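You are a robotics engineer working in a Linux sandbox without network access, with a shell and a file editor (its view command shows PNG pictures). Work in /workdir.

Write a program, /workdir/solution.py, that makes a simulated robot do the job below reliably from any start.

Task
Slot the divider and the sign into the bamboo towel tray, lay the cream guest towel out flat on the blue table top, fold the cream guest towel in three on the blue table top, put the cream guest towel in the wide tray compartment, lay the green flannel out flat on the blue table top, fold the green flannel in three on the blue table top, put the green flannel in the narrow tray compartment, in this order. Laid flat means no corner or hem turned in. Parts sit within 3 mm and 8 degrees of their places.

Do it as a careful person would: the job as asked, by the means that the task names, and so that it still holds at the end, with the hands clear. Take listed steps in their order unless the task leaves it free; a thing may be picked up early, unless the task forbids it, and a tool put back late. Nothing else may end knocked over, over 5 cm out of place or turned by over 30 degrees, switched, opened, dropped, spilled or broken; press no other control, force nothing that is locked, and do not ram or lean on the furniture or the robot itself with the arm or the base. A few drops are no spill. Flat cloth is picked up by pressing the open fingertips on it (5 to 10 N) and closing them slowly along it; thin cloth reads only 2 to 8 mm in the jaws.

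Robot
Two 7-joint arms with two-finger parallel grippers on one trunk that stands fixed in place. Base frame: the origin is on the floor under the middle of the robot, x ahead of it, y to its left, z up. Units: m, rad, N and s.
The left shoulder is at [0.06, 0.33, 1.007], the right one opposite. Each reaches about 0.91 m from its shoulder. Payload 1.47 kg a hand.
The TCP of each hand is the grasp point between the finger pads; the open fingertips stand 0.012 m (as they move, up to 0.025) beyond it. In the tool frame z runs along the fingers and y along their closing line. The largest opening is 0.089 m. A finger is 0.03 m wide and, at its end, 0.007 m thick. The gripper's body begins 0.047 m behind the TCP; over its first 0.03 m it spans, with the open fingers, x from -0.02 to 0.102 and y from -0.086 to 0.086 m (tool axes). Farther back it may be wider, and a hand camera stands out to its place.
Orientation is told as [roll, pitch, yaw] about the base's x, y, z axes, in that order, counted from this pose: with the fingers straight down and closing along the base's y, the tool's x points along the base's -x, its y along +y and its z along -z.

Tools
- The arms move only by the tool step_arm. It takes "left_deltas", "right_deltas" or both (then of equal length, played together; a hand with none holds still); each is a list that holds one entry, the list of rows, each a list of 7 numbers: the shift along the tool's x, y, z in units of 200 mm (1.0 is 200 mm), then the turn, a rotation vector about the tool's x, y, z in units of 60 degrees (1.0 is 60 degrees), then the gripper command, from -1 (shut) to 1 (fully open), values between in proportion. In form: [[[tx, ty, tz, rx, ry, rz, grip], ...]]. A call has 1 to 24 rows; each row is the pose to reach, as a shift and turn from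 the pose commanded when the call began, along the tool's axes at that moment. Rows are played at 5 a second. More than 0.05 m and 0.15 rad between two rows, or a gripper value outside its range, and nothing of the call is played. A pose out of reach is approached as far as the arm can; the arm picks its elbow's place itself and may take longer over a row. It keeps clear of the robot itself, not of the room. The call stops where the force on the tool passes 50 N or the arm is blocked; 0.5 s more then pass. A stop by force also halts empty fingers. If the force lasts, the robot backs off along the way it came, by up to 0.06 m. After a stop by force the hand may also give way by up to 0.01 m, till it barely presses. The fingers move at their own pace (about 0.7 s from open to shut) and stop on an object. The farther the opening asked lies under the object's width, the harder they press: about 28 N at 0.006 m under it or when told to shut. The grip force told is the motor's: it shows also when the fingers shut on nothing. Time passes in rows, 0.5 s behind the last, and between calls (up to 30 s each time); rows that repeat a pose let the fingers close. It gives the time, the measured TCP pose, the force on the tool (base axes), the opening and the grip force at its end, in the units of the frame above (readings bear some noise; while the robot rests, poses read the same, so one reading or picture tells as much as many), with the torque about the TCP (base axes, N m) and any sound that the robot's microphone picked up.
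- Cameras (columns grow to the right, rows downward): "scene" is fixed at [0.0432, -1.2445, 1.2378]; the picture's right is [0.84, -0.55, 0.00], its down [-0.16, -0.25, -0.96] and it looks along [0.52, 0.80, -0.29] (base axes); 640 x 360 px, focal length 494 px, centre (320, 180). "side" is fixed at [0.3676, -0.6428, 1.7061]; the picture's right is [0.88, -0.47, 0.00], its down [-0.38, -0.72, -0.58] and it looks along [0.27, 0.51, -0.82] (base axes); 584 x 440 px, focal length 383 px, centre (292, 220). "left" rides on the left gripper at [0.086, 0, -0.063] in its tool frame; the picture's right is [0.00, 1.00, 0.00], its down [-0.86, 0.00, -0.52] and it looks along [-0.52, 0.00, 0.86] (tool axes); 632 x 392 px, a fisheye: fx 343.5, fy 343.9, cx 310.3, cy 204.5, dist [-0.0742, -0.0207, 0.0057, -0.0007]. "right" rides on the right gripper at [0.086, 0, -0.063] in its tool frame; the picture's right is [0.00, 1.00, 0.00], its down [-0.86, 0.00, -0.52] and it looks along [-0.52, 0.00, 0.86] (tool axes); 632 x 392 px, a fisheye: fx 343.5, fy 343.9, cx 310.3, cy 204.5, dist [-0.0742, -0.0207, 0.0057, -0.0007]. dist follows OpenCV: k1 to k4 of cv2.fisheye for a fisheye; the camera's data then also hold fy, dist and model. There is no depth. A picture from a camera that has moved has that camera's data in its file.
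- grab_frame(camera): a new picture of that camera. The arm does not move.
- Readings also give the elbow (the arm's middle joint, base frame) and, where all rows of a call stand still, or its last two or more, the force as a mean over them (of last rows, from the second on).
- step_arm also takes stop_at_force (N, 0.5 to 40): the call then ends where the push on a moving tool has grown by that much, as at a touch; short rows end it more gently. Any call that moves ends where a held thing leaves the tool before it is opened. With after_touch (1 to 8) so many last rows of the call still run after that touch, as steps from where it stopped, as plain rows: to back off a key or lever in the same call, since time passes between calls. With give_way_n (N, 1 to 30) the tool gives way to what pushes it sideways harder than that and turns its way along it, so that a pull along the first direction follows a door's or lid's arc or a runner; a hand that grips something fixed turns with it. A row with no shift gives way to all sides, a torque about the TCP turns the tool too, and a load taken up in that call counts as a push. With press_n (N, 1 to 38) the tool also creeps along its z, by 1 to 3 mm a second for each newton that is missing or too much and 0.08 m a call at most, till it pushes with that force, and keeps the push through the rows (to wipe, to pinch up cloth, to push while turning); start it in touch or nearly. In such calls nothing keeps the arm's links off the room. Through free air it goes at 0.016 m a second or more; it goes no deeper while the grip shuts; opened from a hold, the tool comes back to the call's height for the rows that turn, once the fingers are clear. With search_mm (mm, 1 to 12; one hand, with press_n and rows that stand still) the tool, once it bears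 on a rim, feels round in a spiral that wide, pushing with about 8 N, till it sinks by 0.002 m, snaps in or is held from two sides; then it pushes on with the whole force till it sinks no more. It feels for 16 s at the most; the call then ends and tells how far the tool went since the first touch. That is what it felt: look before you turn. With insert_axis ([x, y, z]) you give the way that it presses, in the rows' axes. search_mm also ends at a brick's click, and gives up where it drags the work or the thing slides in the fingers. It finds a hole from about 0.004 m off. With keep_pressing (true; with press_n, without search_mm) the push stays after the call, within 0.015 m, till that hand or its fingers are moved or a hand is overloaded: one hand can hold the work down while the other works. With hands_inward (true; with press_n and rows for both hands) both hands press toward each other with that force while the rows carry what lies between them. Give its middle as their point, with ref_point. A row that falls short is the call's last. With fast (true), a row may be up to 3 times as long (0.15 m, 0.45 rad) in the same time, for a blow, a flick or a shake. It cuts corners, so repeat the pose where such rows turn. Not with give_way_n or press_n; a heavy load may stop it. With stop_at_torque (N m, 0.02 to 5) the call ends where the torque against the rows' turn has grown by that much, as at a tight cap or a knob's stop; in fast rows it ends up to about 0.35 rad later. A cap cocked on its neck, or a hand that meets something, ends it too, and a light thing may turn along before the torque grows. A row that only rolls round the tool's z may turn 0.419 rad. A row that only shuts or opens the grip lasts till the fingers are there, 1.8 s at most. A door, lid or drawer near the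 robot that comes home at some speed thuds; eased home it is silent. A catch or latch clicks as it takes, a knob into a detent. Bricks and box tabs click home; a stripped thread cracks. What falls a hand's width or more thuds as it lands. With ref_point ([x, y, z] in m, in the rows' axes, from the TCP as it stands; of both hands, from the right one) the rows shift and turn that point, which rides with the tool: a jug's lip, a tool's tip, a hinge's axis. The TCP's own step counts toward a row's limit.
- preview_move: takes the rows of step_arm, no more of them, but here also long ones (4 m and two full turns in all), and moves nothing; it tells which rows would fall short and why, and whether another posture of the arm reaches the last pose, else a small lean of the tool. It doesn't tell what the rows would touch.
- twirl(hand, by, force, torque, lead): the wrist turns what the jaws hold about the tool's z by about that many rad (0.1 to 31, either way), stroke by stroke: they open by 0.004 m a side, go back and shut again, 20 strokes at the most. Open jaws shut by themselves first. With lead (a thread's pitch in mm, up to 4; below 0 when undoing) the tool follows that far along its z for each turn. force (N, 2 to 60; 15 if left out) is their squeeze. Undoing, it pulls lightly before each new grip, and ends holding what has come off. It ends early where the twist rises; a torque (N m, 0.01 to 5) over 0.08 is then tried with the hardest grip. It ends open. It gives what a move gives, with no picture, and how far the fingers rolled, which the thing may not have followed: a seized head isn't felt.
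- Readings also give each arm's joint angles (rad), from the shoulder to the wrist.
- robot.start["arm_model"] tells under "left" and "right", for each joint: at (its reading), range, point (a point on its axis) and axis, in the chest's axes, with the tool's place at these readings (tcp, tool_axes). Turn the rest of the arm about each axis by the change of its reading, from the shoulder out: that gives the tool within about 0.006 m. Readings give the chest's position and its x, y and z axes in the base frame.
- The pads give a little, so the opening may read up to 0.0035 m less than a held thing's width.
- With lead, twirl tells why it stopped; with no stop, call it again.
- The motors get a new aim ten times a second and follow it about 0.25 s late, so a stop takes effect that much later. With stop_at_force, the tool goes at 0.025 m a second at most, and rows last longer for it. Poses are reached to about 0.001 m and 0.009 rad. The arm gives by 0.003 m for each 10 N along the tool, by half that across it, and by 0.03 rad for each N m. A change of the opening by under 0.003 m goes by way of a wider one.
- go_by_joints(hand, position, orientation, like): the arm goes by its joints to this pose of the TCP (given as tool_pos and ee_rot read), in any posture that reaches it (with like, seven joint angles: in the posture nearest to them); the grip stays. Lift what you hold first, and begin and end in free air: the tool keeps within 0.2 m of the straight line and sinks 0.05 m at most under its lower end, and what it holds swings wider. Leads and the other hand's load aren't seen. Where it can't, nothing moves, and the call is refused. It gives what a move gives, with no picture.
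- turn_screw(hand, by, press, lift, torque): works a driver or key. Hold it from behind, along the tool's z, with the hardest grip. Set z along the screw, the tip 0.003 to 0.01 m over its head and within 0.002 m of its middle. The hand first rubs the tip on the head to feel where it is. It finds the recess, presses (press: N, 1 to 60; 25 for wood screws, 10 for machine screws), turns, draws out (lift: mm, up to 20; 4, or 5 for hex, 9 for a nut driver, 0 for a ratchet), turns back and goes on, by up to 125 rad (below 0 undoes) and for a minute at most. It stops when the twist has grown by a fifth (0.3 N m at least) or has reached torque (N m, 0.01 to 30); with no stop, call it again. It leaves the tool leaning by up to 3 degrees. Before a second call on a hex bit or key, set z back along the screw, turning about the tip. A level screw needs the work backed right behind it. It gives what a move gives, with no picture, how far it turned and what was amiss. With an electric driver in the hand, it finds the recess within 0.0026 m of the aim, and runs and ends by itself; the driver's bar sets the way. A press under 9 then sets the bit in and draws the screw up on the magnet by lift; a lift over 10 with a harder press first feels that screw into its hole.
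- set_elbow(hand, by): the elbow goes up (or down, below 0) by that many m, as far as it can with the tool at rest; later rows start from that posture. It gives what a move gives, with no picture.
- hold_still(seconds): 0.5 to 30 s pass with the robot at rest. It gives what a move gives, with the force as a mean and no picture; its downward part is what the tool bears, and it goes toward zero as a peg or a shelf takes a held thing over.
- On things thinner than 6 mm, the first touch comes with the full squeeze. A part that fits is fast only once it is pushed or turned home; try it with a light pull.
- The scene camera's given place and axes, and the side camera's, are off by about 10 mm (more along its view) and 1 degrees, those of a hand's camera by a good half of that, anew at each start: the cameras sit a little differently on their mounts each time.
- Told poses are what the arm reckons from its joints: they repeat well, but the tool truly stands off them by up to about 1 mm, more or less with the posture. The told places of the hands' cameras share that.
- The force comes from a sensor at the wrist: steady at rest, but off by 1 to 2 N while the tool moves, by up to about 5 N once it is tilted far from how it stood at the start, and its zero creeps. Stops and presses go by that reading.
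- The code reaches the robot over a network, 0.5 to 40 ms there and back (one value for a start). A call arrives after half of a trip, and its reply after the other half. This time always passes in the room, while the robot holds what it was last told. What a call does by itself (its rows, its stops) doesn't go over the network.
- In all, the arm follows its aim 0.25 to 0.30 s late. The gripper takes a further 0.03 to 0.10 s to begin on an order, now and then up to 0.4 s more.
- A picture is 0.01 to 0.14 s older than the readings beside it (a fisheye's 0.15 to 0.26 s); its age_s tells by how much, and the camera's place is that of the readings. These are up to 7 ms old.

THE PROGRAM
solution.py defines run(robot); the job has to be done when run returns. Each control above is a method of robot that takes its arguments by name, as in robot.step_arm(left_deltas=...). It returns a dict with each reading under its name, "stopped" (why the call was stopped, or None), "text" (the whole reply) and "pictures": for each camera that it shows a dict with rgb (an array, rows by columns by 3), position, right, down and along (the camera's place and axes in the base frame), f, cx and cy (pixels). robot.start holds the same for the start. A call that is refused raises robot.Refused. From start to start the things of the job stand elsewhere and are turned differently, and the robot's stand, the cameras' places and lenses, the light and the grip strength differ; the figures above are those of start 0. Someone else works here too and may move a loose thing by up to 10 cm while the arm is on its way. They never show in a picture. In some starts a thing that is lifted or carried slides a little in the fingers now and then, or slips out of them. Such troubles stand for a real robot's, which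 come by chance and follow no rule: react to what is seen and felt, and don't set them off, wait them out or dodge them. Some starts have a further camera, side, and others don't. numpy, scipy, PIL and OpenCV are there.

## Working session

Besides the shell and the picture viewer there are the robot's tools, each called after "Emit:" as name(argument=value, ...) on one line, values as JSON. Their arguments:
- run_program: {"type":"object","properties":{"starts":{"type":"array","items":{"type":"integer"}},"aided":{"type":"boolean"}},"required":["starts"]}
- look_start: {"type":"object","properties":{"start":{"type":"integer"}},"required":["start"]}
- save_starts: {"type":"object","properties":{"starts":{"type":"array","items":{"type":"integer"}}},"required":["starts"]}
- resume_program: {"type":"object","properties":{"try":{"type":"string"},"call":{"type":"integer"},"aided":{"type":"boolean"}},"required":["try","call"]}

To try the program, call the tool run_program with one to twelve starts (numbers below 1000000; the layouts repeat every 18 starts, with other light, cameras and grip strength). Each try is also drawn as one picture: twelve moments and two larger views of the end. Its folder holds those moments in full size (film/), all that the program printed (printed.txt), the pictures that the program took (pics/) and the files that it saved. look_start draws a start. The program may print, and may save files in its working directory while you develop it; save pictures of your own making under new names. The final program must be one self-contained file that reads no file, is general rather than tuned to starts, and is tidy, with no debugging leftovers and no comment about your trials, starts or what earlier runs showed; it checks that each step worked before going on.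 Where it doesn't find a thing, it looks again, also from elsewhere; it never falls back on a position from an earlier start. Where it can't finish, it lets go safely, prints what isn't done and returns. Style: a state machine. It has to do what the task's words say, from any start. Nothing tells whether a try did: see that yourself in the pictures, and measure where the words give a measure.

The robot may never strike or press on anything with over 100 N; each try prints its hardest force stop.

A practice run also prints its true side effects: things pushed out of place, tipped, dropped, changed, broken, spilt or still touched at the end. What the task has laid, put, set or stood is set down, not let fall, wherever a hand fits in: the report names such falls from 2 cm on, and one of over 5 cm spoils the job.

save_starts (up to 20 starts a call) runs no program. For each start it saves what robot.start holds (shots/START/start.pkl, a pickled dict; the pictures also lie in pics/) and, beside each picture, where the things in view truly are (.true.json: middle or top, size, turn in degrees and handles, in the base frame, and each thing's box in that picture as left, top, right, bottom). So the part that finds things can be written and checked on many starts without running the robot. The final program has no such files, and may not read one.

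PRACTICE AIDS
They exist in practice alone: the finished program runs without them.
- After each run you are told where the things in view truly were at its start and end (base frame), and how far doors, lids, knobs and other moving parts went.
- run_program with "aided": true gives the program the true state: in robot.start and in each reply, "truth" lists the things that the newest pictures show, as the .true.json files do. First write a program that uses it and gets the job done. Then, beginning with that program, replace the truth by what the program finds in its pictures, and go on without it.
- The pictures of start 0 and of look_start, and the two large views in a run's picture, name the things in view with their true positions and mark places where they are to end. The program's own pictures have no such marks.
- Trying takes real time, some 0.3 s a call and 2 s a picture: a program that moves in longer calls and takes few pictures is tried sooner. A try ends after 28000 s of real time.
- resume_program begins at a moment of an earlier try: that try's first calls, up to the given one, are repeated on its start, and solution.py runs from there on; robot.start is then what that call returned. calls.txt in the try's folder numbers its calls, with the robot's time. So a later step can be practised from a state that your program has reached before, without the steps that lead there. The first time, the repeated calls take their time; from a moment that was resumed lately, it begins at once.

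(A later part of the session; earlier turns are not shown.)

```bash
cd /workdir; ls; wc -l src/*; cat mk.sh; cat x/lim.py; cat sh_log.sh; cat src/a_geom.py src/dbg.py src/b_things.py
```

```text
dev
mk.sh
pics
runs
sh_log.sh
shots
solution.py
src
start0
t
x
  176 src/a_geom.py
   55 src/b_things.py
  294 src/c_vision.py
   98 src/d_shape.py
   41 src/dbg.py
  199 src/e_body.py
  255 src/f_parts.py
  292 src/g_cloth.py
  147 src/h_job.py
 1557 total
#!/bin/bash
# mk.sh [extra.py] : development build
cd /workdir; cat src/a_*.py src/dbg.py src/[b-z]_*.py $1 > solution.py; python3 -c "import solution"; date

LIMIT = 200; UNTIL = "MAKE_ROOM"
#!/bin/bash
# sh_log.sh run pattern starts...
r=$1; p=$2; shift 2
for s in "$@"; do echo == $s; grep -E "$p" /workdir/runs/${r}_start$s/log.txt | cut -c9- | sed -e "s/stopped in row[^[]*by as m[uc]*/STOP/; s/'name.*'centre'//; s/'size.*'yaw'//; s/'foot_top.*//; s/out of reach, approached as far as the arm can/OOR/" | cut -c1-${W:-200}; done
"""Assembles the towel tray, then flattens, folds and stows the two cloths, by the hands' cameras and by touch."""
import enum
import itertools
import math
from collections import Counter
from dataclasses import dataclass

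import cv2
import numpy as np
from numpy.linalg import inv, norm
from scipy import ndimage, optimize
from scipy.spatial.transform import Rotation

PI = math.pi
HANDS = ("left", "right")
SIDE = {"left": 1, "right": -1}
OTHER = {"left": "right", "right": "left"}
MAX_OPENING = 0.089
TABLE_Z = 0.74


class Setback(Exception):
    """A step did not work; the job goes on from a new look."""


# ---------------------------------------------------------------- geometry

def vec(*values):
    return np.array(values, float)


def unit(v):
    return np.asarray(v, float) / (norm(v, axis=-1, keepdims=True) + 1e-12)


def heading(v):
    return math.atan2(v[1], v[0])


def along(angle):
    return vec(math.cos(angle), math.sin(angle))


def left_of(v):
    return np.stack([-v[..., 1], v[..., 0]], -1)


def wrap(angle, period=2 * PI):
    return (angle + period / 2) % period - period / 2


def nearest(angle, target, period=PI):
    return target + wrap(angle - target, period)


def at_height(xy, z):
    return np.concatenate([xy, np.full(np.shape(xy)[:-1] + (1,), z)], -1)


def frame(shift=(0, 0, 0), spin=(0, 0, 0), about=(0, 0, 0)):
    """A rigid motion: a turn by a rotation vector about a point, then a shift."""
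    matrix = np.eye(4)
    matrix[:3, :3] = cv2.Rodrigues(vec(*spin))[0]
    matrix[:3, 3] = vec(*shift) + about - matrix[:3, :3] @ about
    return matrix


def on_table(x, y, yaw):
    return frame((x, y, TABLE_Z), (0, 0, yaw))


def moved(matrix, points):
    return np.asarray(points, float) @ matrix[:3, :3].T + matrix[:3, 3]


def grid(low, high, cell):
    return np.dstack(np.meshgrid(*(np.arange(low[i], high[i], cell) for i in (0, 1)), indexing="ij"))


def attitude(roll, pitch, yaw):
    return Rotation.from_euler("xyz", [roll, pitch, yaw]).as_matrix() @ np.diag([-1.0, 1.0, -1.0])


class Pose:
    """A hand's place: TCP position, yaw of the wrist, lean of the fingers (toward x and y) and the opening."""

    def __init__(self, p, yaw, lean=(0, 0), opening=MAX_OPENING):
        self.p, self.yaw, self.lean, self.opening = vec(*p), float(yaw), vec(*lean), opening

    @staticmethod
    def of(matrix, near_yaw, opening):
        lean = unit(matrix[:2, 2]) * math.acos(np.clip(-matrix[2, 2], -1, 1))
        upright = frame(spin=(-lean[1], lean[0], 0)) @ matrix
        return Pose(matrix[:3, 3], nearest(heading(-upright[:2, 0]), near_yaw, 2 * PI), lean, opening)

    @property
    def matrix(self):
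        matrix = frame(self.p, (self.lean[1], -self.lean[0], 0))
        matrix[:3, :3] = matrix[:3, :3] @ attitude(0, 0, self.yaw)
        return matrix

    @property
    def pointing(self):
        return self.matrix[:3, 2]

    def but(self, yaw=None, lean=None, opening=None, z=None, shift=(0, 0, 0)):
        pose = Pose(self.p + shift, self.yaw if yaw is None else yaw,
                    self.lean if lean is None else lean, self.opening if opening is None else opening)
        if z is not None:
            pose.p[2] = z
        return pose

    def back(self, distance):
        return self.but(shift=-distance * self.pointing)

    def toward(self, other, s):
        return Pose(self.p + s * (other.p - self.p), self.yaw + s * (other.yaw - self.yaw),
                    self.lean + s * (other.lean - self.lean), other.opening)


SHOULDER = {"left": vec(0.06, 0.33, 1.007), "right": vec(0.06, -0.33, 1.007)}
WRIST_BACK, WRIST_ASIDE, ARM_LENGTH = 0.247, 0.076, 0.634
CAMERA_PLACE = vec(0.086, 0, -0.063)
CLEAR_SIGHT = 0.36


def overreach(hand, pose):
    """By how much the pose lies beyond the arm's reach (below 0: within it)."""
    pointing = pose.pointing
    wrist = pose.p - WRIST_BACK * pointing - SHOULDER[hand]
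    axial = wrist @ pointing
    return math.hypot(axial, norm(wrist - axial * pointing) - WRIST_ASIDE) - ARM_LENGTH


def leaning(hand, pose):
    """The pose, with the fingers leant away from the shoulder as far as it takes to reach it."""
    away = unit((pose.p - SHOULDER[hand])[:2])
    for angle in np.arange(0, 1.2, 0.02):
        leant = pose.but(lean=pose.lean + angle * away)
        if overreach(hand, leant) <= 0:
            break
    return leant


def extra_lean(hand, pose):
    return norm(leaning(hand, pose).lean - pose.lean)


def mid_yaw(hand, p):
    """The yaw in the middle of the wrist's range at this place: the camera is on the far side."""
    return heading(p[:2] - SHOULDER[hand][:2]) + SIDE[hand] * (PI - 0.15)


def wrist_free(hand, pose):
    """The pose, turned back if need be from the end of the wrist's range."""
    middle = mid_yaw(hand, pose.p)
    return pose.but(yaw=np.clip(pose.yaw, middle - 2.8, middle + 2.8))


def hand_pose(hand, matrix, opening):
    return Pose.of(matrix, mid_yaw(hand, matrix[:3, 3]), opening)


def viewpoint(hand, eye, target):
    """The pose that shows the target clear of the fingers, from as near to the given eye as the arm reaches."""
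    eye = vec(max(eye[0], 0.36), *eye[1:])
    while True:
        sight = unit(target - eye)
        lean = unit(sight[:2]) * min(0.75, math.acos(-sight[2])) + (CLEAR_SIGHT, 0)
        pose = Pose((0, 0, 0), SIDE[hand] * PI, lean)
        pose = pose.but(shift=eye - moved(pose.matrix, CAMERA_PLACE))
        if overreach(hand, pose) <= -0.01:
            return pose
        eye[:2] += 0.02 * unit((SHOULDER[hand] + (0.3, 0, 0) - eye)[:2])


import time as _time, json as _json, pickle as _pickle  #DBG
_T0 = _time.time()  #DBG
def _r(x):  #DBG
    if isinstance(x, (np.ndarray, float, np.floating)): return np.round(np.asarray(x, float), 4).tolist()  #DBG
    return [_r(v) for v in x] if isinstance(x, (list, tuple)) else x  #DBG
def log(*a):  #DBG
    with open("log.txt", "a") as f: print("[%5.0f]" % (_time.time() - _T0), *[_r(x) for x in a], file=f)  #DBG
def st(b, tag, hands=HANDS):  #DBG
    log(tag, "t=%.1f" % b.last["time"], (b.last["stopped"] or "")[:70], *[(h[0], b.last[h + "_tool_pos"], b.last[h + "_wrist_force"], b.opening(h)) for h in hands], {k: v for k, v in b.last.items() if not k.startswith(("left_", "right_", "chest", "stopped")) and "joints allow" not in k and k not in ("stopped", "text", "time", "truth", "pictures")} or "")  #DBG
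TRUTH = {}; SHOTS = []  #DBG
def truth(name): return next((t for n, t in TRUTH.items() if name in n), None)  #DBG
LIMIT = 1e9; ONCE = False; OBS = []  #DBG
def keep(job):  #DBG
    s = job.scene  #DBG
    if s.table is not None and s.tray is not None: _json.dump(dict(mounts={h: c.mount.tolist() for h, c in job.body.cameras.items()}, blue={h: c.blue.tolist() for h, c in job.body.cameras.items()}, low=s.table.low.tolist(), high=s.table.high.tolist(), leaflet=s.table.leaflet.tolist(), tray=s.tray.tolist(), shots=SHOTS, obs=OBS), open("keep.json", "w"))  #DBG
def plan_view(pictures, low, high, cell=0.00125):  #DBG
    cells = grid(low, high, cell); tot = 0; wt = 1e-6  #DBG
    for p in pictures:  #DBG
        uv = p.project(at_height(cells, 0.745)); w = (sample(p.clear, uv) + 1e-4) * np.exp(-np.minimum(norm(cells - p.place[:2, 3], axis=-1), 0.5) / 0.02) * 1e14  #DBG
        tot = tot + w[..., None] * sample(p.rgb, uv) * (vec(105, 120, 135) / np.median(p.rgb[p.mask("table")], 0)); wt = wt + w  #DBG
    return np.ascontiguousarray(np.clip(tot / wt[..., None], 0, 255).astype(np.uint8)[::-1, ::-1, ::-1])  #DBG
def show(f, grips=None):  #DBG
    s = f.shape; low, high = s.centre - (0.24, 0.3), s.centre + (0.24, 0.3); px = lambda p: tuple(int(v) for v in ((high - p[:2]) / 0.00125)[::-1])  #DBG
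    if grips is None:  #DBG
        t = truth(f.cloth.name); im = f._im = plan_view(s.pictures, low, high)  #DBG
        OBS.append(dict(name=f.cloth.colour, shot=len(SHOTS), truth=t, time=f.body.last["time"]))  #DBG
        for tip in s.tips:  #DBG
            q = tip.point - 0.02 * unit(tip.sides.sum(0)); cv2.putText(im, "%d" % (100 * tip.merit), (px(q)[0] - 8, px(q)[1] + 5), 0, 0.45, (0, 255, 255), 1, 16)  #DBG
        for k, c in zip(t["own_corners"] if t else [], [(0, 0, 255), (0, 160, 0), (255, 0, 0), (255, 0, 255)]): cv2.circle(im, px(vec(*k)), 4, c, 2)  #DBG
        cv2.putText(im, "%.2f / %s" % (s.cover, t and t["lies_open"]), (330, 16), 0, 0.55, (255, 255, 255), 1, 16)  #DBG
        log("OBS", len(OBS), s.cover, s.centre, t and (t["lies_open"], t["top_z"], t["own_corners"]))  #DBG
    else:  #DBG
        im = f._im  #DBG
        for h, g in grips.items():  #DBG
            for y in (-.5, .5): cv2.line(im, *[px(moved(g.matrix, (x, y * g.opening, 0.025))) for x in (-.01, .01)], (0, 0, 0) if h == "left" else (0, 90, 200), 2)  #DBG
    cv2.imwrite("o%02d.jpg" % len(OBS), im)  #DBG
def peek(f, hand, tag):  #DBG
    if TRUTH:  #DBG
        r = f.body.robot.grab_frame(camera="side"); f.body.look(hand); t = truth(f.cloth.name); log("peek", tag, f.body.aim[hand].p, t["own_corners"], t["corners"], t["centre"])  #DBG
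UNTIL = None  #DBG
def snap(b): b.robot.grab_frame(camera="scene")  #DBG
# ---------------------------------------------------------------- the things

@dataclass(eq=False)
class Part:
    """A part of the tray. Its frame stands in the middle of its foot."""
    name: str
    boxes: np.ndarray
    turns: list     # motions that leave it as it is
    rests: tuple    # the turns with which it can rest on a table
    seat: tuple     # its place in the tray's frame
    hover: tuple    # where it is held, from the mouth of its seat, for the camera to see both well
    grips: tuple    # for the left hand: the usual one, and those for when it has fallen
    offer: Pose     # the grip by which one hand takes it from the other

    @property
    def corners(self):
        return np.array([c for box in self.boxes for c in itertools.product(*box.T)])

    @property
    def middle(self):
        return self.corners.mean(0)

    @property
    def length(self):
        return np.ptp(self.corners, axis=0).max()


@dataclass(eq=False)
class Cloth:
    name: str
    colour: str
    length: float
    width: float
    bay: tuple      # the sides of its compartment, along the tray's y


TRAY = np.array([[(-0.168, -0.162, 0), (0.168, 0.162, 0.04)], [(0.16, 0.0355, 0), (0.196, 0.0745, 0.04)]])
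TRAY_FLOOR, TRAY_RIM, TRAY_HALF_INSIDE = 0.006, 0.04, 0.16
LEAFLET = np.array([(x, y, z) for x, z in ((-0.012, 0), (0.09, 0.275), (0.21, 0)) for y in np.linspace(-0.225, 0.225, 7)])

DIVIDER = Part("divider", np.array([[(-0.1595, -0.007, 0), (0.1595, 0.007, 0.044)]]),
               [frame(spin=spin, about=(0, 0, 0.022)) for spin in PI * np.eye(4, 3, -1)],
               rests=((0, 0, 0), (PI / 2, 0, 0)), seat=(0, -0.026, TRAY_FLOOR), hover=(0, 0, 0.09),
               grips=(Pose((0, 0, 0.04), PI, opening=0.05), Pose((0.035, 0.0205, 0.022), PI, (0, -PI / 2), 0.07)),
               offer=Pose((-0.12, 0, 0.035), PI, opening=0.045))
SIGN = Part("sign", np.array([[(-0.008, -0.012, 0), (0.008, 0.012, 0.04)], [(-0.003, -0.04, 0.04), (0.003, 0.04, 0.08)]]),
            [frame(), frame(spin=(0, 0, PI))],
            rests=((0, 0, 0), (0, 1.695, 0), (0.96, 0, 0)), seat=(0.1805, 0.055, TRAY_FLOOR), hover=(-0.025, 0, 0.016),
            grips=(Pose((0, 0, 0.066), PI, (0.45, 0)), Pose((0.0195, 0, 0.016), PI, (-PI / 2, 0), 0.05),
                   *(Pose((0, 0.024, 0.068), yaw, (0, -0.6), 0.04) for yaw in (PI / 2, -PI / 2))),
            offer=Pose((0, 0, 0.066), PI, (0.45, 0)))
TOWEL = Cloth("cream guest towel", "cream", 0.42, 0.28, (-0.019, 0.154))
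FLANNEL = Cloth("green flannel", "green", 0.28, 0.28, (-0.154, -0.033))
```

```bash
cd /workdir; cat src/c_vision.py
```

```text
# ---------------------------------------------------------------- seeing

# Tests on warmth (red over blue), greenness and brightness: logarithms, counted from those of the table top.
COLOURS = {
    "table": lambda w, g, l: (abs(w + 0.1 * np.minimum(l, -0.1)) < 0.08) & (abs(g) < 0.05) & (l > -1.1),
    "bamboo": lambda w, g, l: (w > 0.6) & (g > 0.03),
    "dark": lambda w, g, l: (((w > 0.3) & (g < 0.05 * w - 0.025) & (l < w - 0.45)) | (g < 0.217 * w - 0.035 * l - 0.168) & (w > 0.7)
                             | ((w < -0.02) & (g < 0.05) & (l < -0.45))),
    "cream": lambda w, g, l: (w + 0.25 * np.maximum(l, 0) > 0.19) & (w < 0.58) & (abs(g - 0.03) < 0.06) & (l > -0.8),
    "green": lambda w, g, l: (g > 0.11) & (w < 0.42),
}


def tones(rgb):
    red, green, blue = np.moveaxis(np.log(cv2.GaussianBlur(rgb.astype(np.float32), (0, 0), 0.9) + 4), -1, 0)
    return np.stack([red - blue, green - (red + blue) / 2, (red + green + blue) / 3])


def disc(radius):
    return cv2.getStructuringElement(cv2.MORPH_ELLIPSE, (2 * radius + 1,) * 2)


def opened(mask, radius):
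    return cv2.morphologyEx(mask.astype(np.uint8), cv2.MORPH_OPEN, disc(radius))


def closed(mask, radius):
    return cv2.morphologyEx(mask.astype(np.uint8), cv2.MORPH_CLOSE, disc(radius))


def contours(mask):
    """The outlines of a mask's patches as (column, row), the largest first."""
    found = cv2.findContours(mask.astype(np.uint8), cv2.RETR_EXTERNAL, cv2.CHAIN_APPROX_NONE)[0]
    return [c[:, 0] for c in sorted(found, key=cv2.contourArea, reverse=True)]


def sample(image, pixels):
    pixels = pixels.astype(np.float32)
    return cv2.remap(image.astype(np.float32), pixels[..., 0], pixels[..., 1], cv2.INTER_LINEAR)


class Camera:
    """What is learnt of a hand's camera: its shift and turn on its mount, and how it shows the table top."""

    def __init__(self):
        self.mount = np.eye(4)
        self.blue = None


class Picture:
    def __init__(self, data, camera):
        self.rgb, self.camera = np.asarray(data["rgb"]), camera
        self.told = frame(data["position"])
        self.told[:3, :3] = Rotation.from_matrix(np.transpose([data["right"], data["down"], data["along"]])).as_matrix()
        self.focal, self.centre = vec(data["f"], data.get("fy", data["f"])), vec(data["cx"], data["cy"])
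        self.angles = np.linspace(0, 1.5, 1501)
        fisheye = data.get("model") == "fisheye"
        self.radii = self.angles * np.polyval([*data["dist"][::-1], 1], self.angles ** 2) if fisheye else np.tan(self.angles)
        self.clear = np.zeros(self.rgb.shape[:2], np.uint8)
        cv2.circle(self.clear, self.centre.astype(int), int(0.96 * data["f"]), 1, -1)
        tone = tones(self.rgb)
        if camera.blue is None:
            lit = tone[:, self.rgb.max(-1) > 60]
            camera.blue = np.median(lit[:, lit[0] < np.percentile(lit[0], 10) + 0.06], axis=1)
        self.tone = tone - camera.blue[:, None, None]
        table = COLOURS["table"](*self.tone)
        if table.mean() > 0.05:
            self.tone[2] -= np.median(self.tone[2][table])

    @property
    def place(self):
        return self.told @ self.camera.mount

    def project(self, points):
        q = moved(inv(self.place), points)
        aside = np.hypot(q[..., 0], q[..., 1]) + 1e-12
        radius = np.interp(np.arctan2(aside, q[..., 2]), self.angles, self.radii)
        return q[..., :2] * (radius / aside)[..., None] * self.focal + self.centre

    def sights(self, pixels):
        """The directions that pixels look in, in the camera's axes."""
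        q = (pixels - self.centre) / self.focal
        angle = np.interp(norm(q, axis=-1, keepdims=True), self.radii, self.angles)
        return np.concatenate([unit(q) * np.sin(angle), np.cos(angle)], -1)

    def hide(self, points):
        cv2.fillConvexPoly(self.clear, cv2.convexHull(self.project(points).astype(np.int32)), 0)

    def hide_fingers(self, tool, opening):
        tip = np.interp(opening, (0.04, 0.07, MAX_OPENING), (0.028, 0.023, 0.016))
        for side in (1, -1):
            self.hide(moved(tool, [(x, side * (opening / 2 + y), z) for z, thick in ((tip, 0.01), (tip - 0.055, 0.026))
                                   for x in (-0.018, 0.018) for y in (-0.002, thick)]))

    def keep_to(self, table):
        """Leaves out the leaflet and all that lies beyond the table's edges."""
        corners = np.array([table.low, (table.low[0], table.high[1]), table.high, (table.high[0], table.low[1])])
        edge = np.linspace(corners, np.roll(corners, -1, 0), 30, axis=1).reshape(-1, 2)
        self.clear &= cv2.fillPoly(0 * self.clear, [self.project(at_height(edge, TABLE_Z)).astype(np.int32)], 1)
        self.hide(moved(table.leaflet, LEAFLET))

    def mask(self, colour):
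        return COLOURS[colour](*self.tone) & (self.clear > 0)

    def edge_rays(self, colour, against):
        """Rays (origin, direction) through the points where patches of one colour end against the others."""
        beyond = sum(self.mask(other) for other in against)
        steps = np.arange(-4, 4.1, 0.5)
        pixels = [np.zeros((0, 2))]
        for contour in contours(opened(closed(self.mask(colour), 3), 1)):
            if len(contour) < 30:
                continue
            line = ndimage.gaussian_filter1d(contour.astype(float), 1.5, axis=0, mode="wrap")
            out = left_of(unit(np.roll(line, -2, 0) - np.roll(line, 2, 0)))
            across = line[:, None] + out[:, None] * steps[:, None]
            colours = sample(self.rgb, across)
            change, shade = np.gradient(colours, axis=1), unit(colours[:, -1:])
            slope = norm(change - 0.75 * shade * (change * shade).sum(-1, keepdims=True), axis=2)
            slope *= abs(steps - steps[(slope * np.exp(-steps ** 2 / 8)).argmax(1), None]) < 1.6
            weight = np.maximum(slope - 0.6 * slope.max(1, keepdims=True), 1e-9)
            shift = weight @ steps / weight.sum(1)
            good = (sample(beyond, across)[:, -1] > 0.5) & (sample(self.clear, across).min(1) > 0.99)
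            pixels.append((line + out * shift[:, None])[good])
        sights = self.sights(np.concatenate(pixels)) @ self.place[:3, :3].T
        return np.stack([np.broadcast_to(self.place[:3, 3], sights.shape), sights], 1)


def calibrate(pictures):
    """Finds how the cameras sit on their mounts, so that the rays to features shared by pictures meet."""
    features = []
    for picture in pictures:
        grey = cv2.cvtColor(picture.rgb, cv2.COLOR_RGB2GRAY)
        keys, codes = cv2.SIFT_create(1500, contrastThreshold=0.02).detectAndCompute(grey, cv2.erode(picture.clear, disc(16)))
        features.append((picture.sights(np.array([k.pt for k in keys]) - 0.25), unit(np.sqrt(codes))))
    pairs, sights = [], []
    for i, j in itertools.combinations(range(len(pictures)), 2):
        unlike = 1 - features[i][1] @ features[j][1].T
        rows = np.arange(len(unlike))
        best, second = np.argpartition(unlike, 1, axis=1)[:, :2].T
        sure = (unlike[rows, best] < 0.56 * unlike[rows, second]) & (unlike.argmin(0)[best] == rows)
        pairs += [(i, j)] * sure.sum()
        sights += list(zip(features[i][0][sure], features[j][0][best[sure]]))
    pairs, sights = np.array(pairs), np.array(sights)
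    cameras = list(dict.fromkeys(picture.camera for picture in pictures))

    def misses(x):
        for camera, (shift, spin) in zip(cameras, x.reshape(-1, 2, 3)):
            camera.mount = frame(0.012 * shift, 0.02 * spin)
        places = np.array([picture.place for picture in pictures])[pairs]
        rays = np.einsum("nkij,nkj->nki", places[..., :3, :3], sights)
        normals = np.cross(places[:, 1:, :3, 3] - places[:, :1, :3, 3], rays)
        return pictures[0].focal[0] * (normals[:, 0] * rays[:, 1]).sum(1) / (norm(normals, axis=(1, 2)) + 1e-9)

    x = np.zeros(6 * len(cameras))
    for gate, spread in ((15, 3), (4, 1), (1.5, 0.3)):
        near = abs(misses(x)) < gate
        x = optimize.least_squares(lambda x: np.r_[misses(x)[near] / spread, x], x, loss="cauchy").x
    misses(x)
    log("mounts", near.sum(), x.reshape(-1, 2, 3) * vec(12, 20)[:, None])  #DBG


def shown(pictures, colour, points, grow=0):
    """For each point of a grid: the share of the pictures that see it which show this colour, and their number."""
    hits = seen = 0
    for picture in pictures:
        pixels = picture.project(points)
        clear = sample(picture.clear, pixels) > 0.99
        hits = hits + clear * sample(cv2.dilate(picture.mask(colour).astype(np.uint8), disc(grow)), pixels)
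        seen = seen + clear
    return hits / np.maximum(seen, 1), seen


def gaps(boxes, place, rays):
    """How far each ray passes outside a body made of boxes; below 0 it goes through."""
    directions = rays[:, 1] @ place[:3, :3]
    normals = unit(np.cross(directions[:, None], np.eye(3)))
    offsets = np.einsum("nij,nj->ni", normals, moved(inv(place), rays[:, 0]))
    centres, halves = boxes.mean(1).T, (boxes[:, 1] - boxes[:, 0]).T / 2
    return (abs(offsets[..., None] - normals @ centres) - abs(normals) @ halves).max(1).min(1)


def fit_outline(boxes, guess, rays, leeway, spreads=(0.01, 0.003, 0.001)):
    """Moves a body until the rays graze it. leeway: how far it may be off, along and about x, y and z.

    Gives its place and the share of the rays that agree with it; those through it count less, as print has edges too."""
    if len(rays) < 80:
        return guess, 0.0
    rays = rays[::1 + len(rays) // 300]
    axes, middle = np.diag(leeway)[:, np.flatnonzero(leeway)], moved(guess, boxes.mean((0, 1)))

    def place(x):
        return frame(*np.split(axes @ x, 2), about=middle) @ guess

    def misses(x, spread):
        gap = gaps(boxes, place(x), rays) / spread
        return np.r_[np.sign(gap) * np.sqrt(np.log1p(gap ** 2) * 60 / len(rays)), x]

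    x = np.zeros(axes.shape[1])
    for spread in spreads:
        x = optimize.least_squares(misses, x, args=(spread,), ftol=1e-4, max_nfev=25).x
    gap = gaps(boxes, place(x), rays)
    return place(x), np.sum(abs(gap) < 0.002) / np.where(gap < -0.002, 0.4, 1).sum()


class Table:
    """The table top as a set of pictures shows it: its bounds, and where the leaflet's front stands."""
    CELL = 0.005

    def __init__(self, pictures):
        cells = grid((0.1, -1.4), (1.4, 1.4), self.CELL)
        patches = contours(opened(shown(pictures, "table", at_height(cells, TABLE_Z))[0] >= 0.5, 3))
        edge = [cells[c[:, 1], c[:, 0]] for c in patches if cv2.contourArea(c) * self.CELL ** 2 > 0.08]
        if not edge:
            raise Setback("the blue table top is not in sight")
        self.low, self.high = np.percentile(np.concatenate(edge), (4, 96), axis=0)
        self.middle = (self.low + self.high) / 2
        self.cells = grid(self.low, self.high, self.CELL)
        self.leaflet = None

    def find_leaflet(self, pictures):
        bare = shown(pictures, "table", at_height(self.cells, TABLE_Z))[0]
        paper = shown(pictures, "cream", at_height(self.cells, TABLE_Z))[0]
        around = grid((-0.25, -0.25), (0.251, 0.251), self.CELL)
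        best = 0
        for yaw in np.arange(-0.3, 0.301, 0.02):
            deep, wide = around @ along(yaw), abs(around @ left_of(along(yaw)))
            sheet = (abs(deep - 0.015) < 0.015) & (wide < 0.21)
            before = (abs(deep) < 0.03) & (wide < 0.25) & ~sheet
            score = cv2.filter2D(paper - bare, -1, sheet / sheet.sum()) + cv2.filter2D(bare, -1, before / before.sum())
            if score.max() > best:
                best = score.max()
                self.leaflet = on_table(*self.cells.reshape(-1, 2)[score.argmax()], yaw)
        log("table", self.low, self.high, "leaflet", self.leaflet[:2, 3] - self.middle, heading(self.leaflet[:2, 0]), best)  #DBG

    def patches(self, mask):
        return [self.cells[c[:, 1], c[:, 0]].astype(np.float32) for c in contours(mask)]

    def find_tray(self, pictures):
        share, _ = shown(pictures, "bamboo", at_height(self.cells, TABLE_Z + TRAY_RIM), grow=2)
        patches = self.patches(closed(share > 0.6, 4))
        if not patches:
            return None
        centre, _, angle = cv2.minAreaRect(patches[0])
        return fit_tray(pictures, on_table(*centre, wrap(math.radians(angle), PI / 2)), 0.04)

    def spot_part(self, part, pictures, fitted):
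        """Roughly where a part is. fitted: the places of the parts that are not looked for."""
        dark = False
        for height in (0.008, 0.025, 0.042, 0.062):
            share, seen = shown(pictures, "dark", at_height(self.cells, TABLE_Z + height), grow=2)
            dark = dark | ((share > 0.7) & (share * seen > 1.5))
        for other, place in fitted.items():
            local = moved(inv(place), at_height(self.cells, TABLE_Z))[..., :2]
            dark &= (abs(local) > other.corners.max(0)[:2] + 0.015).any(-1)
        for patch in self.patches(closed(dark, 1)):
            centre, size, _ = cv2.minAreaRect(patch)
            if 0.5 < max(size) / part.length < 1.7:
                return vec(*centre)
        return None


def fit_tray(pictures, guess, doubt):
    rays = np.concatenate([picture.edge_rays("bamboo", ["table"]) for picture in pictures])
    rays = rays[abs(gaps(TRAY, guess, rays)) < doubt]
    place, agreement = fit_outline(TRAY, guess, rays, vec(doubt, doubt, 0.003, 0, 0, 3 * doubt), (doubt / 2, 0.002, 0.0007))
    log("tray", place[:2, 3], heading(place[:2, 0]), len(rays), agreement)  #DBG
    return place if agreement > 0.5 else None


def part_rays(part, pictures, guess, doubt, fitted):
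    rays = np.concatenate([picture.edge_rays("dark", ["table", "bamboo", "green"]) for picture in pictures])
    rays = rays[gaps(part.boxes, guess, rays) < doubt]
    for other, place in fitted.items():
        rays = rays[gaps(other.boxes, place, rays) > 0.004]
    return rays


def fit_part(part, pictures, spot, fitted):
    """The place of a part near a spot, or None. Its ways of resting on the table are likelier than any other."""
    rays = part_rays(part, pictures, frame(vec(*spot, TABLE_Z + 0.03) - part.middle), 0.55 * part.length, fitted)
    guesses = []
    for spin, yaw in itertools.product(part.rests, np.arange(8) * PI / 4):
        turned = frame(spin=(0, 0, yaw)) @ frame(spin=spin) @ frame(-part.middle)
        guesses.append(frame((*spot, TABLE_Z - moved(turned, part.corners)[:, 2].min())) @ turned)
    level, free = vec(0.1, 0.1, 0, 0, 0, 1), vec(0.1, 0.1, 0.1, 1, 1, 1)
    few = rays[::1 + len(rays) // 200]
    rough = sorted((fit_outline(part.boxes, guess, few, level, (0.02, 0.003)) for guess in guesses), key=lambda fit: -fit[1])
    resting = fit_outline(part.boxes, rough[0][0], rays, level, (0.002, 0.001))
    propped = max((fit_outline(part.boxes, place, few, free) for place, _ in rough[:18:2]), key=lambda fit: fit[1])
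    place, agreement = resting if resting[1] > propped[1] - 0.12 else propped
    log("part", part.name, spot, len(rays), resting[1], propped[1], moved(place, part.middle), place[:3, 2], heading(place[:2, 0]))  #DBG
    return max((place @ turn for turn in part.turns), key=lambda p: p[2, 2]) if agreement > 0.5 and len(rays) > 200 else None
```

```bash
cd /workdir; cat src/d_shape.py src/e_body.py
```

```text
@dataclass(eq=False)
class Tip:
    """A point of a cloth's outline, the directions of its two sides, and how likely it is one of the cloth's corners."""
    index: int
    point: np.ndarray
    sides: np.ndarray
    merit: float


class Shape:
    """A cloth as it lies, seen from above."""
    CELL = 0.001

    def __init__(self, cloth, pictures, patch, z):
        self.cloth, self.pictures = cloth, pictures
        cells = grid(patch.min(0) - 0.03, patch.max(0) + 0.03, self.CELL)
        contour = contours(opened(closed(shown(pictures, cloth.colour, at_height(cells, z))[0] > 0.6, 2), 2))[0]
        line = ndimage.gaussian_filter1d(cells[contour[:, 1], contour[:, 0]], 1.5, axis=0, mode="wrap")
        run = np.r_[0, np.cumsum(norm(np.diff(line, axis=0), axis=1))]
        self.outline = np.stack([np.interp(np.arange(0, run[-1], self.CELL), run, v) for v in line.T], -1)
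        moments = cv2.moments(self.outline.astype(np.float32))
        self.area, self.centre = moments["m00"], vec(moments["m10"], moments["m01"]) / moments["m00"]
        self.cover = self.area / (cloth.length * cloth.width)
        ahead, behind = (np.roll(self.outline, k, 0) - self.outline for k in (-16, 16))
        angle = np.arctan2((left_of(ahead) * behind).sum(1), (ahead * behind).sum(1)) % (2 * PI)
        sharp = (angle == ndimage.minimum_filter1d(angle, 33, mode="wrap")) & (angle < 2.5)
        self.tips = [self.tip(i) for i in np.flatnonzero(sharp)]

    def stretch(self, first, last):
        return self.outline[np.arange(first, last, np.sign(last - first)) % len(self.outline)]

    def thickness(self, first, last):
        """The height of the cloth's edge along a stretch, from how it shifts between the pictures."""
        points = self.stretch(first, last)
        out = -left_of(unit(points[-1] - points[0])) * np.sign(last - first)
        across = at_height(points[::3, None] + out * np.arange(-0.012, 0.02, 0.001)[:, None], TABLE_Z)
        slants, shifts = [], []
        for picture in self.pictures:
            pixels, eye = picture.project(across), picture.place[:3, 3]
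            if sample(picture.clear, pixels).min() > 0.99:
                slants.append((points.mean(0) - eye[:2]) @ out / (eye[2] - TABLE_Z))
                shifts.append(0.001 * np.median(sample(picture.mask(self.cloth.colour), pixels).sum(1)))
        if len(slants) < 2:
            return 0.006
        slants = slants - np.mean(slants)
        return (slants @ shifts + 0.03 * 0.006) / (slants @ slants + 0.03)

    def tip(self, i):
        point = self.outline[i]
        stretches = [self.stretch(i + 6 * k, i + 32 * k) for k in (1, -1)]
        sides = unit([s[-8:].mean(0) - s[:8].mean(0) for s in stretches])
        normals = left_of(sides)
        apex = np.linalg.lstsq(normals, [n @ s.mean(0) for n, s in zip(normals, stretches)], rcond=None)[0]
        angle, blunt = math.acos(sides[0] @ sides[1]), norm(apex - point)
        thick = max(self.thickness(i + 6 * k, i + 32 * k) for k in (1, -1))
        merit = math.exp(-((angle - PI / 2) / 0.6) ** 2 - min(blunt, 0.012) / 0.008 - max(0, thick - 0.004) / 0.004)
        tip = Tip(i, apex if blunt < 0.006 else point, sides, merit)
        tip.info = (angle, blunt, thick)  #DBG
        return tip

    def straight_between(self, a, b):
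        """Whether the outline runs straight from one tip to the other."""
        first, last = sorted((a.index, b.index))
        normal = left_of(unit(b.point - a.point))
        return any(abs((way - a.point) @ normal).max() < 0.025
                   for way in (self.stretch(first, last), self.stretch(last, first + len(self.outline))))

    def quadrangle(self):
        """The four-sided figure along the outline's sides, as corners[near or far][right or left]."""
        yaw = wrap(math.radians(cv2.minAreaRect(self.outline.astype(np.float32))[2]), PI / 2)
        axes = np.array([along(yaw), left_of(along(yaw))])
        local = self.outline @ axes.T
        share = (local - local.min(0)) / np.ptp(local, axis=0)

        def side(axis, end):
            on = (abs(share[:, 1 - axis] - 0.5) < 0.4) & ((share[:, axis] > 0.5) == end)
            if on.sum() < 5:
                return np.eye(2)[axis], local[:, axis].mean()
            slope, offset = np.polyfit(local[on, 1 - axis], local[on, axis], 1)
            return np.roll((1, -slope), axis), offset

        return np.array([[np.linalg.solve(*zip(side(0, i), side(1, j))) for j in (0, 1)] for i in (0, 1)]) @ axes

    def is_rectangle(self, deep, wide, slack, bite):
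        """Whether it is about so deep and wide, lies square to the robot, and lacks no more than a bite at any corner."""
        corners = self.quadrangle()
        depths, widths = corners[1] - corners[0], corners[:, 1] - corners[:, 0]
        missing = norm(self.outline[:, None, None] - corners, axis=-1).min(0)
        log("rect", norm(depths, axis=1), norm(widths, axis=1), heading(depths.sum(0)), missing.ravel(), self.cover)  #DBG
        return (abs(norm(depths, axis=1) - deep).max() < slack and abs(norm(widths, axis=1) - wide).max() < slack
                and abs(heading(depths.sum(0))) < 0.3 and missing.max() < bite)


def find_cloth(cloth, table, pictures, z=TABLE_Z + 0.003):
    patches = table.patches(opened(shown(pictures, cloth.colour, at_height(table.cells, z))[0] > 0.6, 1))
    return Shape(cloth, pictures, patches[0], z) if patches and cv2.contourArea(patches[0]) > 0.004 else None


# ---------------------------------------------------------------- moving

REST = {hand: Pose((0.45, 0.33 * side, 1.02), 3.0 * side) for hand, side in SIDE.items()}


class Body:
    """The two arms and their cameras."""
    GOOD_POSTURE = [0, 0.1, 0, 2.0, 0, 1.0, 0]

    def __init__(self, robot):
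        self.robot, self.last = robot, robot.start
        self.cameras = {hand: Camera() for hand in HANDS}
        self.aim = {hand: self.measured(hand, min(MAX_OPENING, self.opening(hand))) for hand in HANDS}

    def measured(self, hand, opening):
        matrix = frame(self.last[hand + "_tool_pos"])
        matrix[:3, :3] = attitude(*self.last[hand + "_ee_rot"])
        return Pose.of(matrix, mid_yaw(hand, matrix[:3, 3]) + SIDE[hand] * self.last[hand + "_joint angles"][6], opening)

    def opening(self, hand):
        return self.last[hand + "_opening"]

    def holds(self, hand):
        return self.aim[hand].opening == 0 and self.opening(hand) > 0.001

    def play(self, paths, **options):
        """Plays rows of poses. Tells whether a touch that was asked for ended them."""
        for first in range(0, len(next(iter(paths.values()))), 24):
            pieces = {hand: path[first:first + 24] for hand, path in paths.items()}
            rows = {hand + "_deltas": [[self.row(hand, pose) for pose in piece]] for hand, piece in pieces.items()}
            self.last = self.robot.step_arm(**rows, **options)
            stopped = self.last["stopped"]
            led = stopped or "press_n" in options or any("out of reach" in key for key in self.last)
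            if (stopped and "changed by as" not in stopped) or any("out of reach" in key for key in self.last): st(self, "!", paths); log("  q", [self.last[h + "_joint angles"] for h in paths], [(p[-1].p, p[-1].yaw, p[-1].lean) for p in pieces.values()])  #DBG
            for hand, piece in pieces.items():
                now = self.measured(hand, piece[-1].opening)
                self.aim[hand] = now if led else piece[-1]
            if stopped:
                if "stop_at_force" in options and "left the tool" not in stopped:
                    return True
                raise Setback(stopped)
            if "press_n" not in options and any(norm(self.aim[h].p - piece[-1].p) > 0.012 for h, piece in pieces.items()):
                raise Setback("a pose was out of reach")
        return False

    def row(self, hand, pose):
        change = inv(self.aim[hand].matrix) @ pose.matrix
        spin = Rotation.from_matrix(change[:3, :3]).as_rotvec()
        return np.r_[change[:3, 3] / 0.2, spin / (PI / 3), np.clip(2 * pose.opening / MAX_OPENING - 1, -1, 1)].tolist()

    def move(self, *goals, step=0.045, spin=0.14, hold=0, **options):
        """Takes the hands together through goals, each a pose by hand."""
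        now, paths = dict(self.aim), {hand: [] for hand in goals[0]}
        for goal in goals:
            count = max(max(norm(pose.p - now[hand].p) / step,
                            (abs(pose.yaw - now[hand].yaw) + norm(pose.lean - now[hand].lean)) / spin)
                        for hand, pose in goal.items())
            for hand, pose in goal.items():
                paths[hand] += [now[hand].toward(pose, s) for s in np.linspace(0, 1, int(count) + 2)[1:]]
            now.update(goal)
        if step > 0.05:
            options["fast"] = True
        return self.play({hand: path + path[-1:] * hold for hand, path in paths.items()}, **options)

    def hurry(self, *goals, hold=0):
        self.move(*goals, step=0.08, spin=0.33, hold=hold)

    def go(self, hand, *poses, **options):
        return self.move(*({hand: pose} for pose in poses), **options)

    def grip(self, hands, opening):
        self.move({hand: self.aim[hand].but(opening=opening) for hand in hands})

    def swing(self, hand, pose):
        """Goes to a pose by the joints, into a posture from which the whole table is in easy reach."""
        angles = Rotation.from_matrix(pose.matrix[:3, :3] @ attitude(0, 0, 0)).as_euler("xyz")
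        self.last = self.robot.go_by_joints(hand=hand, position=pose.p.tolist(), orientation=angles.tolist(), like=self.GOOD_POSTURE)
        self.aim[hand] = self.measured(hand, self.aim[hand].opening)

    def take_posture(self, hands=HANDS):
        for hand in sorted(hands, key=lambda h: -SIDE[h] * self.aim[h].p[1]):
            self.swing(hand, REST[hand])

    def unwind(self):
        """Takes that posture again if an arm has wound itself far out of it."""
        wound = [hand for hand in HANDS if np.abs(self.last[hand + "_joint angles"][:5:2]).max() > 1.9]
        if wound:
            log("unwind", [self.last[h + "_joint angles"] for h in wound])  #DBG
            self.hurry(REST)
            self.take_posture(wound)

    def let_go(self):
        """Sets down whatever the hands hold, opens them and lifts them clear."""
        self.aim = {hand: self.measured(hand, self.aim[hand].opening) for hand in HANDS}
        holding = [hand for hand in HANDS if self.holds(hand)]
        try:
            if holding:
                self.move({h: self.aim[h].but(z=min(self.aim[h].p[2], TABLE_Z + 0.12)) for h in holding})
                self.move({h: self.aim[h].but(z=TABLE_Z + 0.035) for h in holding}, step=0.004, stop_at_force=4)
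        except Setback as trouble:
            print("While setting down:", trouble)
        self.move({h: self.aim[h].but(opening=min(MAX_OPENING, self.opening(h) + 0.025)) for h in HANDS})
        self.move({h: leaning(h, self.aim[h].but(z=max(self.aim[h].p[2], TABLE_Z + 0.16))) for h in HANDS})

    def look(self, hand):
        reply = self.robot.grab_frame(camera=hand)
        TRUTH.update({t["name"]: t for t in reply.get("truth", [])}); SHOTS.append((hand, self.opening(hand)))  #DBG
        picture = Picture(reply["pictures"][hand], self.cameras[hand])
        picture.hide_fingers(self.measured(hand, 0).matrix, self.opening(hand))
        return picture


def aside(hand, busy_y):
    """Where a hand waits while the other works as far over as busy_y."""
    return Pose((0.4, SIDE[hand] * np.clip(SIDE[hand] * busy_y + 0.38, 0.35, 0.75), 1.04), SIDE[hand] * PI)


class Scene:
    """What the robot knows of the table, and its ways of looking at it."""
    HAND_CORNERS = np.array([(0, 0, 0.025), (0.105, 0.03, -0.047), (0.105, -0.03, -0.047), (0, 0.075, -0.047), (0, -0.075, -0.047)])

    def __init__(self, body):
        self.body = body
        self.table = self.tray = None
        self.fitted = []

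    def look(self, hand):
        picture = self.body.look(hand)
        if self.table:
            picture.keep_to(self.table)
        return picture

    def look_from(self, poses):
        self.body.hurry(poses, hold=1)
        return [self.look(hand) for hand in poses]

    def look_around(self, spot, deep=0.11, wide=0.18, height=0.4):
        """Four pictures of a spot, two by each hand."""
        pictures = []
        for x in (-deep, deep):
            offsets = {hand: vec(x, SIDE[hand] * wide) for hand in HANDS}
            pictures += self.look_from({
                hand: viewpoint(hand, at_height(spot + offset, TABLE_Z + height), at_height(spot + offset / 2, TABLE_Z))
                for hand, offset in offsets.items()})
        self.body.unwind()
        return pictures

    def look_all_over(self, variant=0):
        return self.look_around(self.table.middle - (0.1, 0), 0.18, 0.3 + 0.12 * variant, 0.52 - 0.07 * variant)

    def survey(self):
        def both(x, y, z, yaw, lean, middle=0.0):
            return self.look_from({hand: Pose((x, middle + side * y, z), side * yaw, (lean[0], side * lean[1]))
                                   for hand, side in SIDE.items()})

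        self.table = None
        pictures = both(0.42, 0.33, 1.2, PI, (0.65, 0))
        rough = Table(pictures)
        x, middle = 0.31 + rough.low[0] / 2, 0.6 * rough.middle[1]
        pictures += both(x, 0.22, 1.05, 1.45 * PI, (0.45, 0.15), middle)
        pictures += both(x + 0.12, 0.22, 1.02, PI, (0.9, -0.1), middle)
        pictures += both(x, 0.2, 1.05, 0.55 * PI, (0.4, -0.6), middle)
        pictures += both(x + 0.05, 0.25, 1.05, 0.5, (0, -0.2), middle)
        pictures += both(x, 0.3, 1.08, PI, (0.5, 0), middle)
        self.body.unwind()
        calibrate(pictures)
        table = Table(pictures)
        table.find_leaflet(pictures)
        for picture in pictures:
            picture.keep_to(table)
        self.table = table
        self.find_tray(pictures)
        return pictures

    def find_tray(self, pictures):
        for variant in range(3):
            tray = self.table.find_tray(pictures if variant == 0 else self.look_all_over(variant - 1))
            if tray is not None:
                self.tray = on_table(*tray[:2, 3], heading(tray[:2, 0]))
                return
        raise Setback("the tray is not in sight")

    def others(self, part):
        return {other: self.tray @ frame(other.seat) for other in self.fitted if other is not part}

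    def leaflet_front(self, y):
        """The x that things between these two y must stay before."""
        place = self.table.leaflet
        ends = moved(place, [(0, -0.22, 0), (0, 0.22, 0)])
        return np.interp(y, ends[:, 1], ends[:, 0]).min()

    def near_leaflet(self, pose):
        x, y, z = moved(inv(self.table.leaflet) @ pose.matrix, self.HAND_CORNERS).T
        return ((x > 0.3 * z - 0.012) & (abs(y) < 0.23)).any()

    def over_tray(self, xy, margin):
        return (abs(moved(inv(self.tray), at_height(xy, TABLE_Z))[..., :2]) < TRAY[:, 1, :2].max(0) + margin).all(-1)
```

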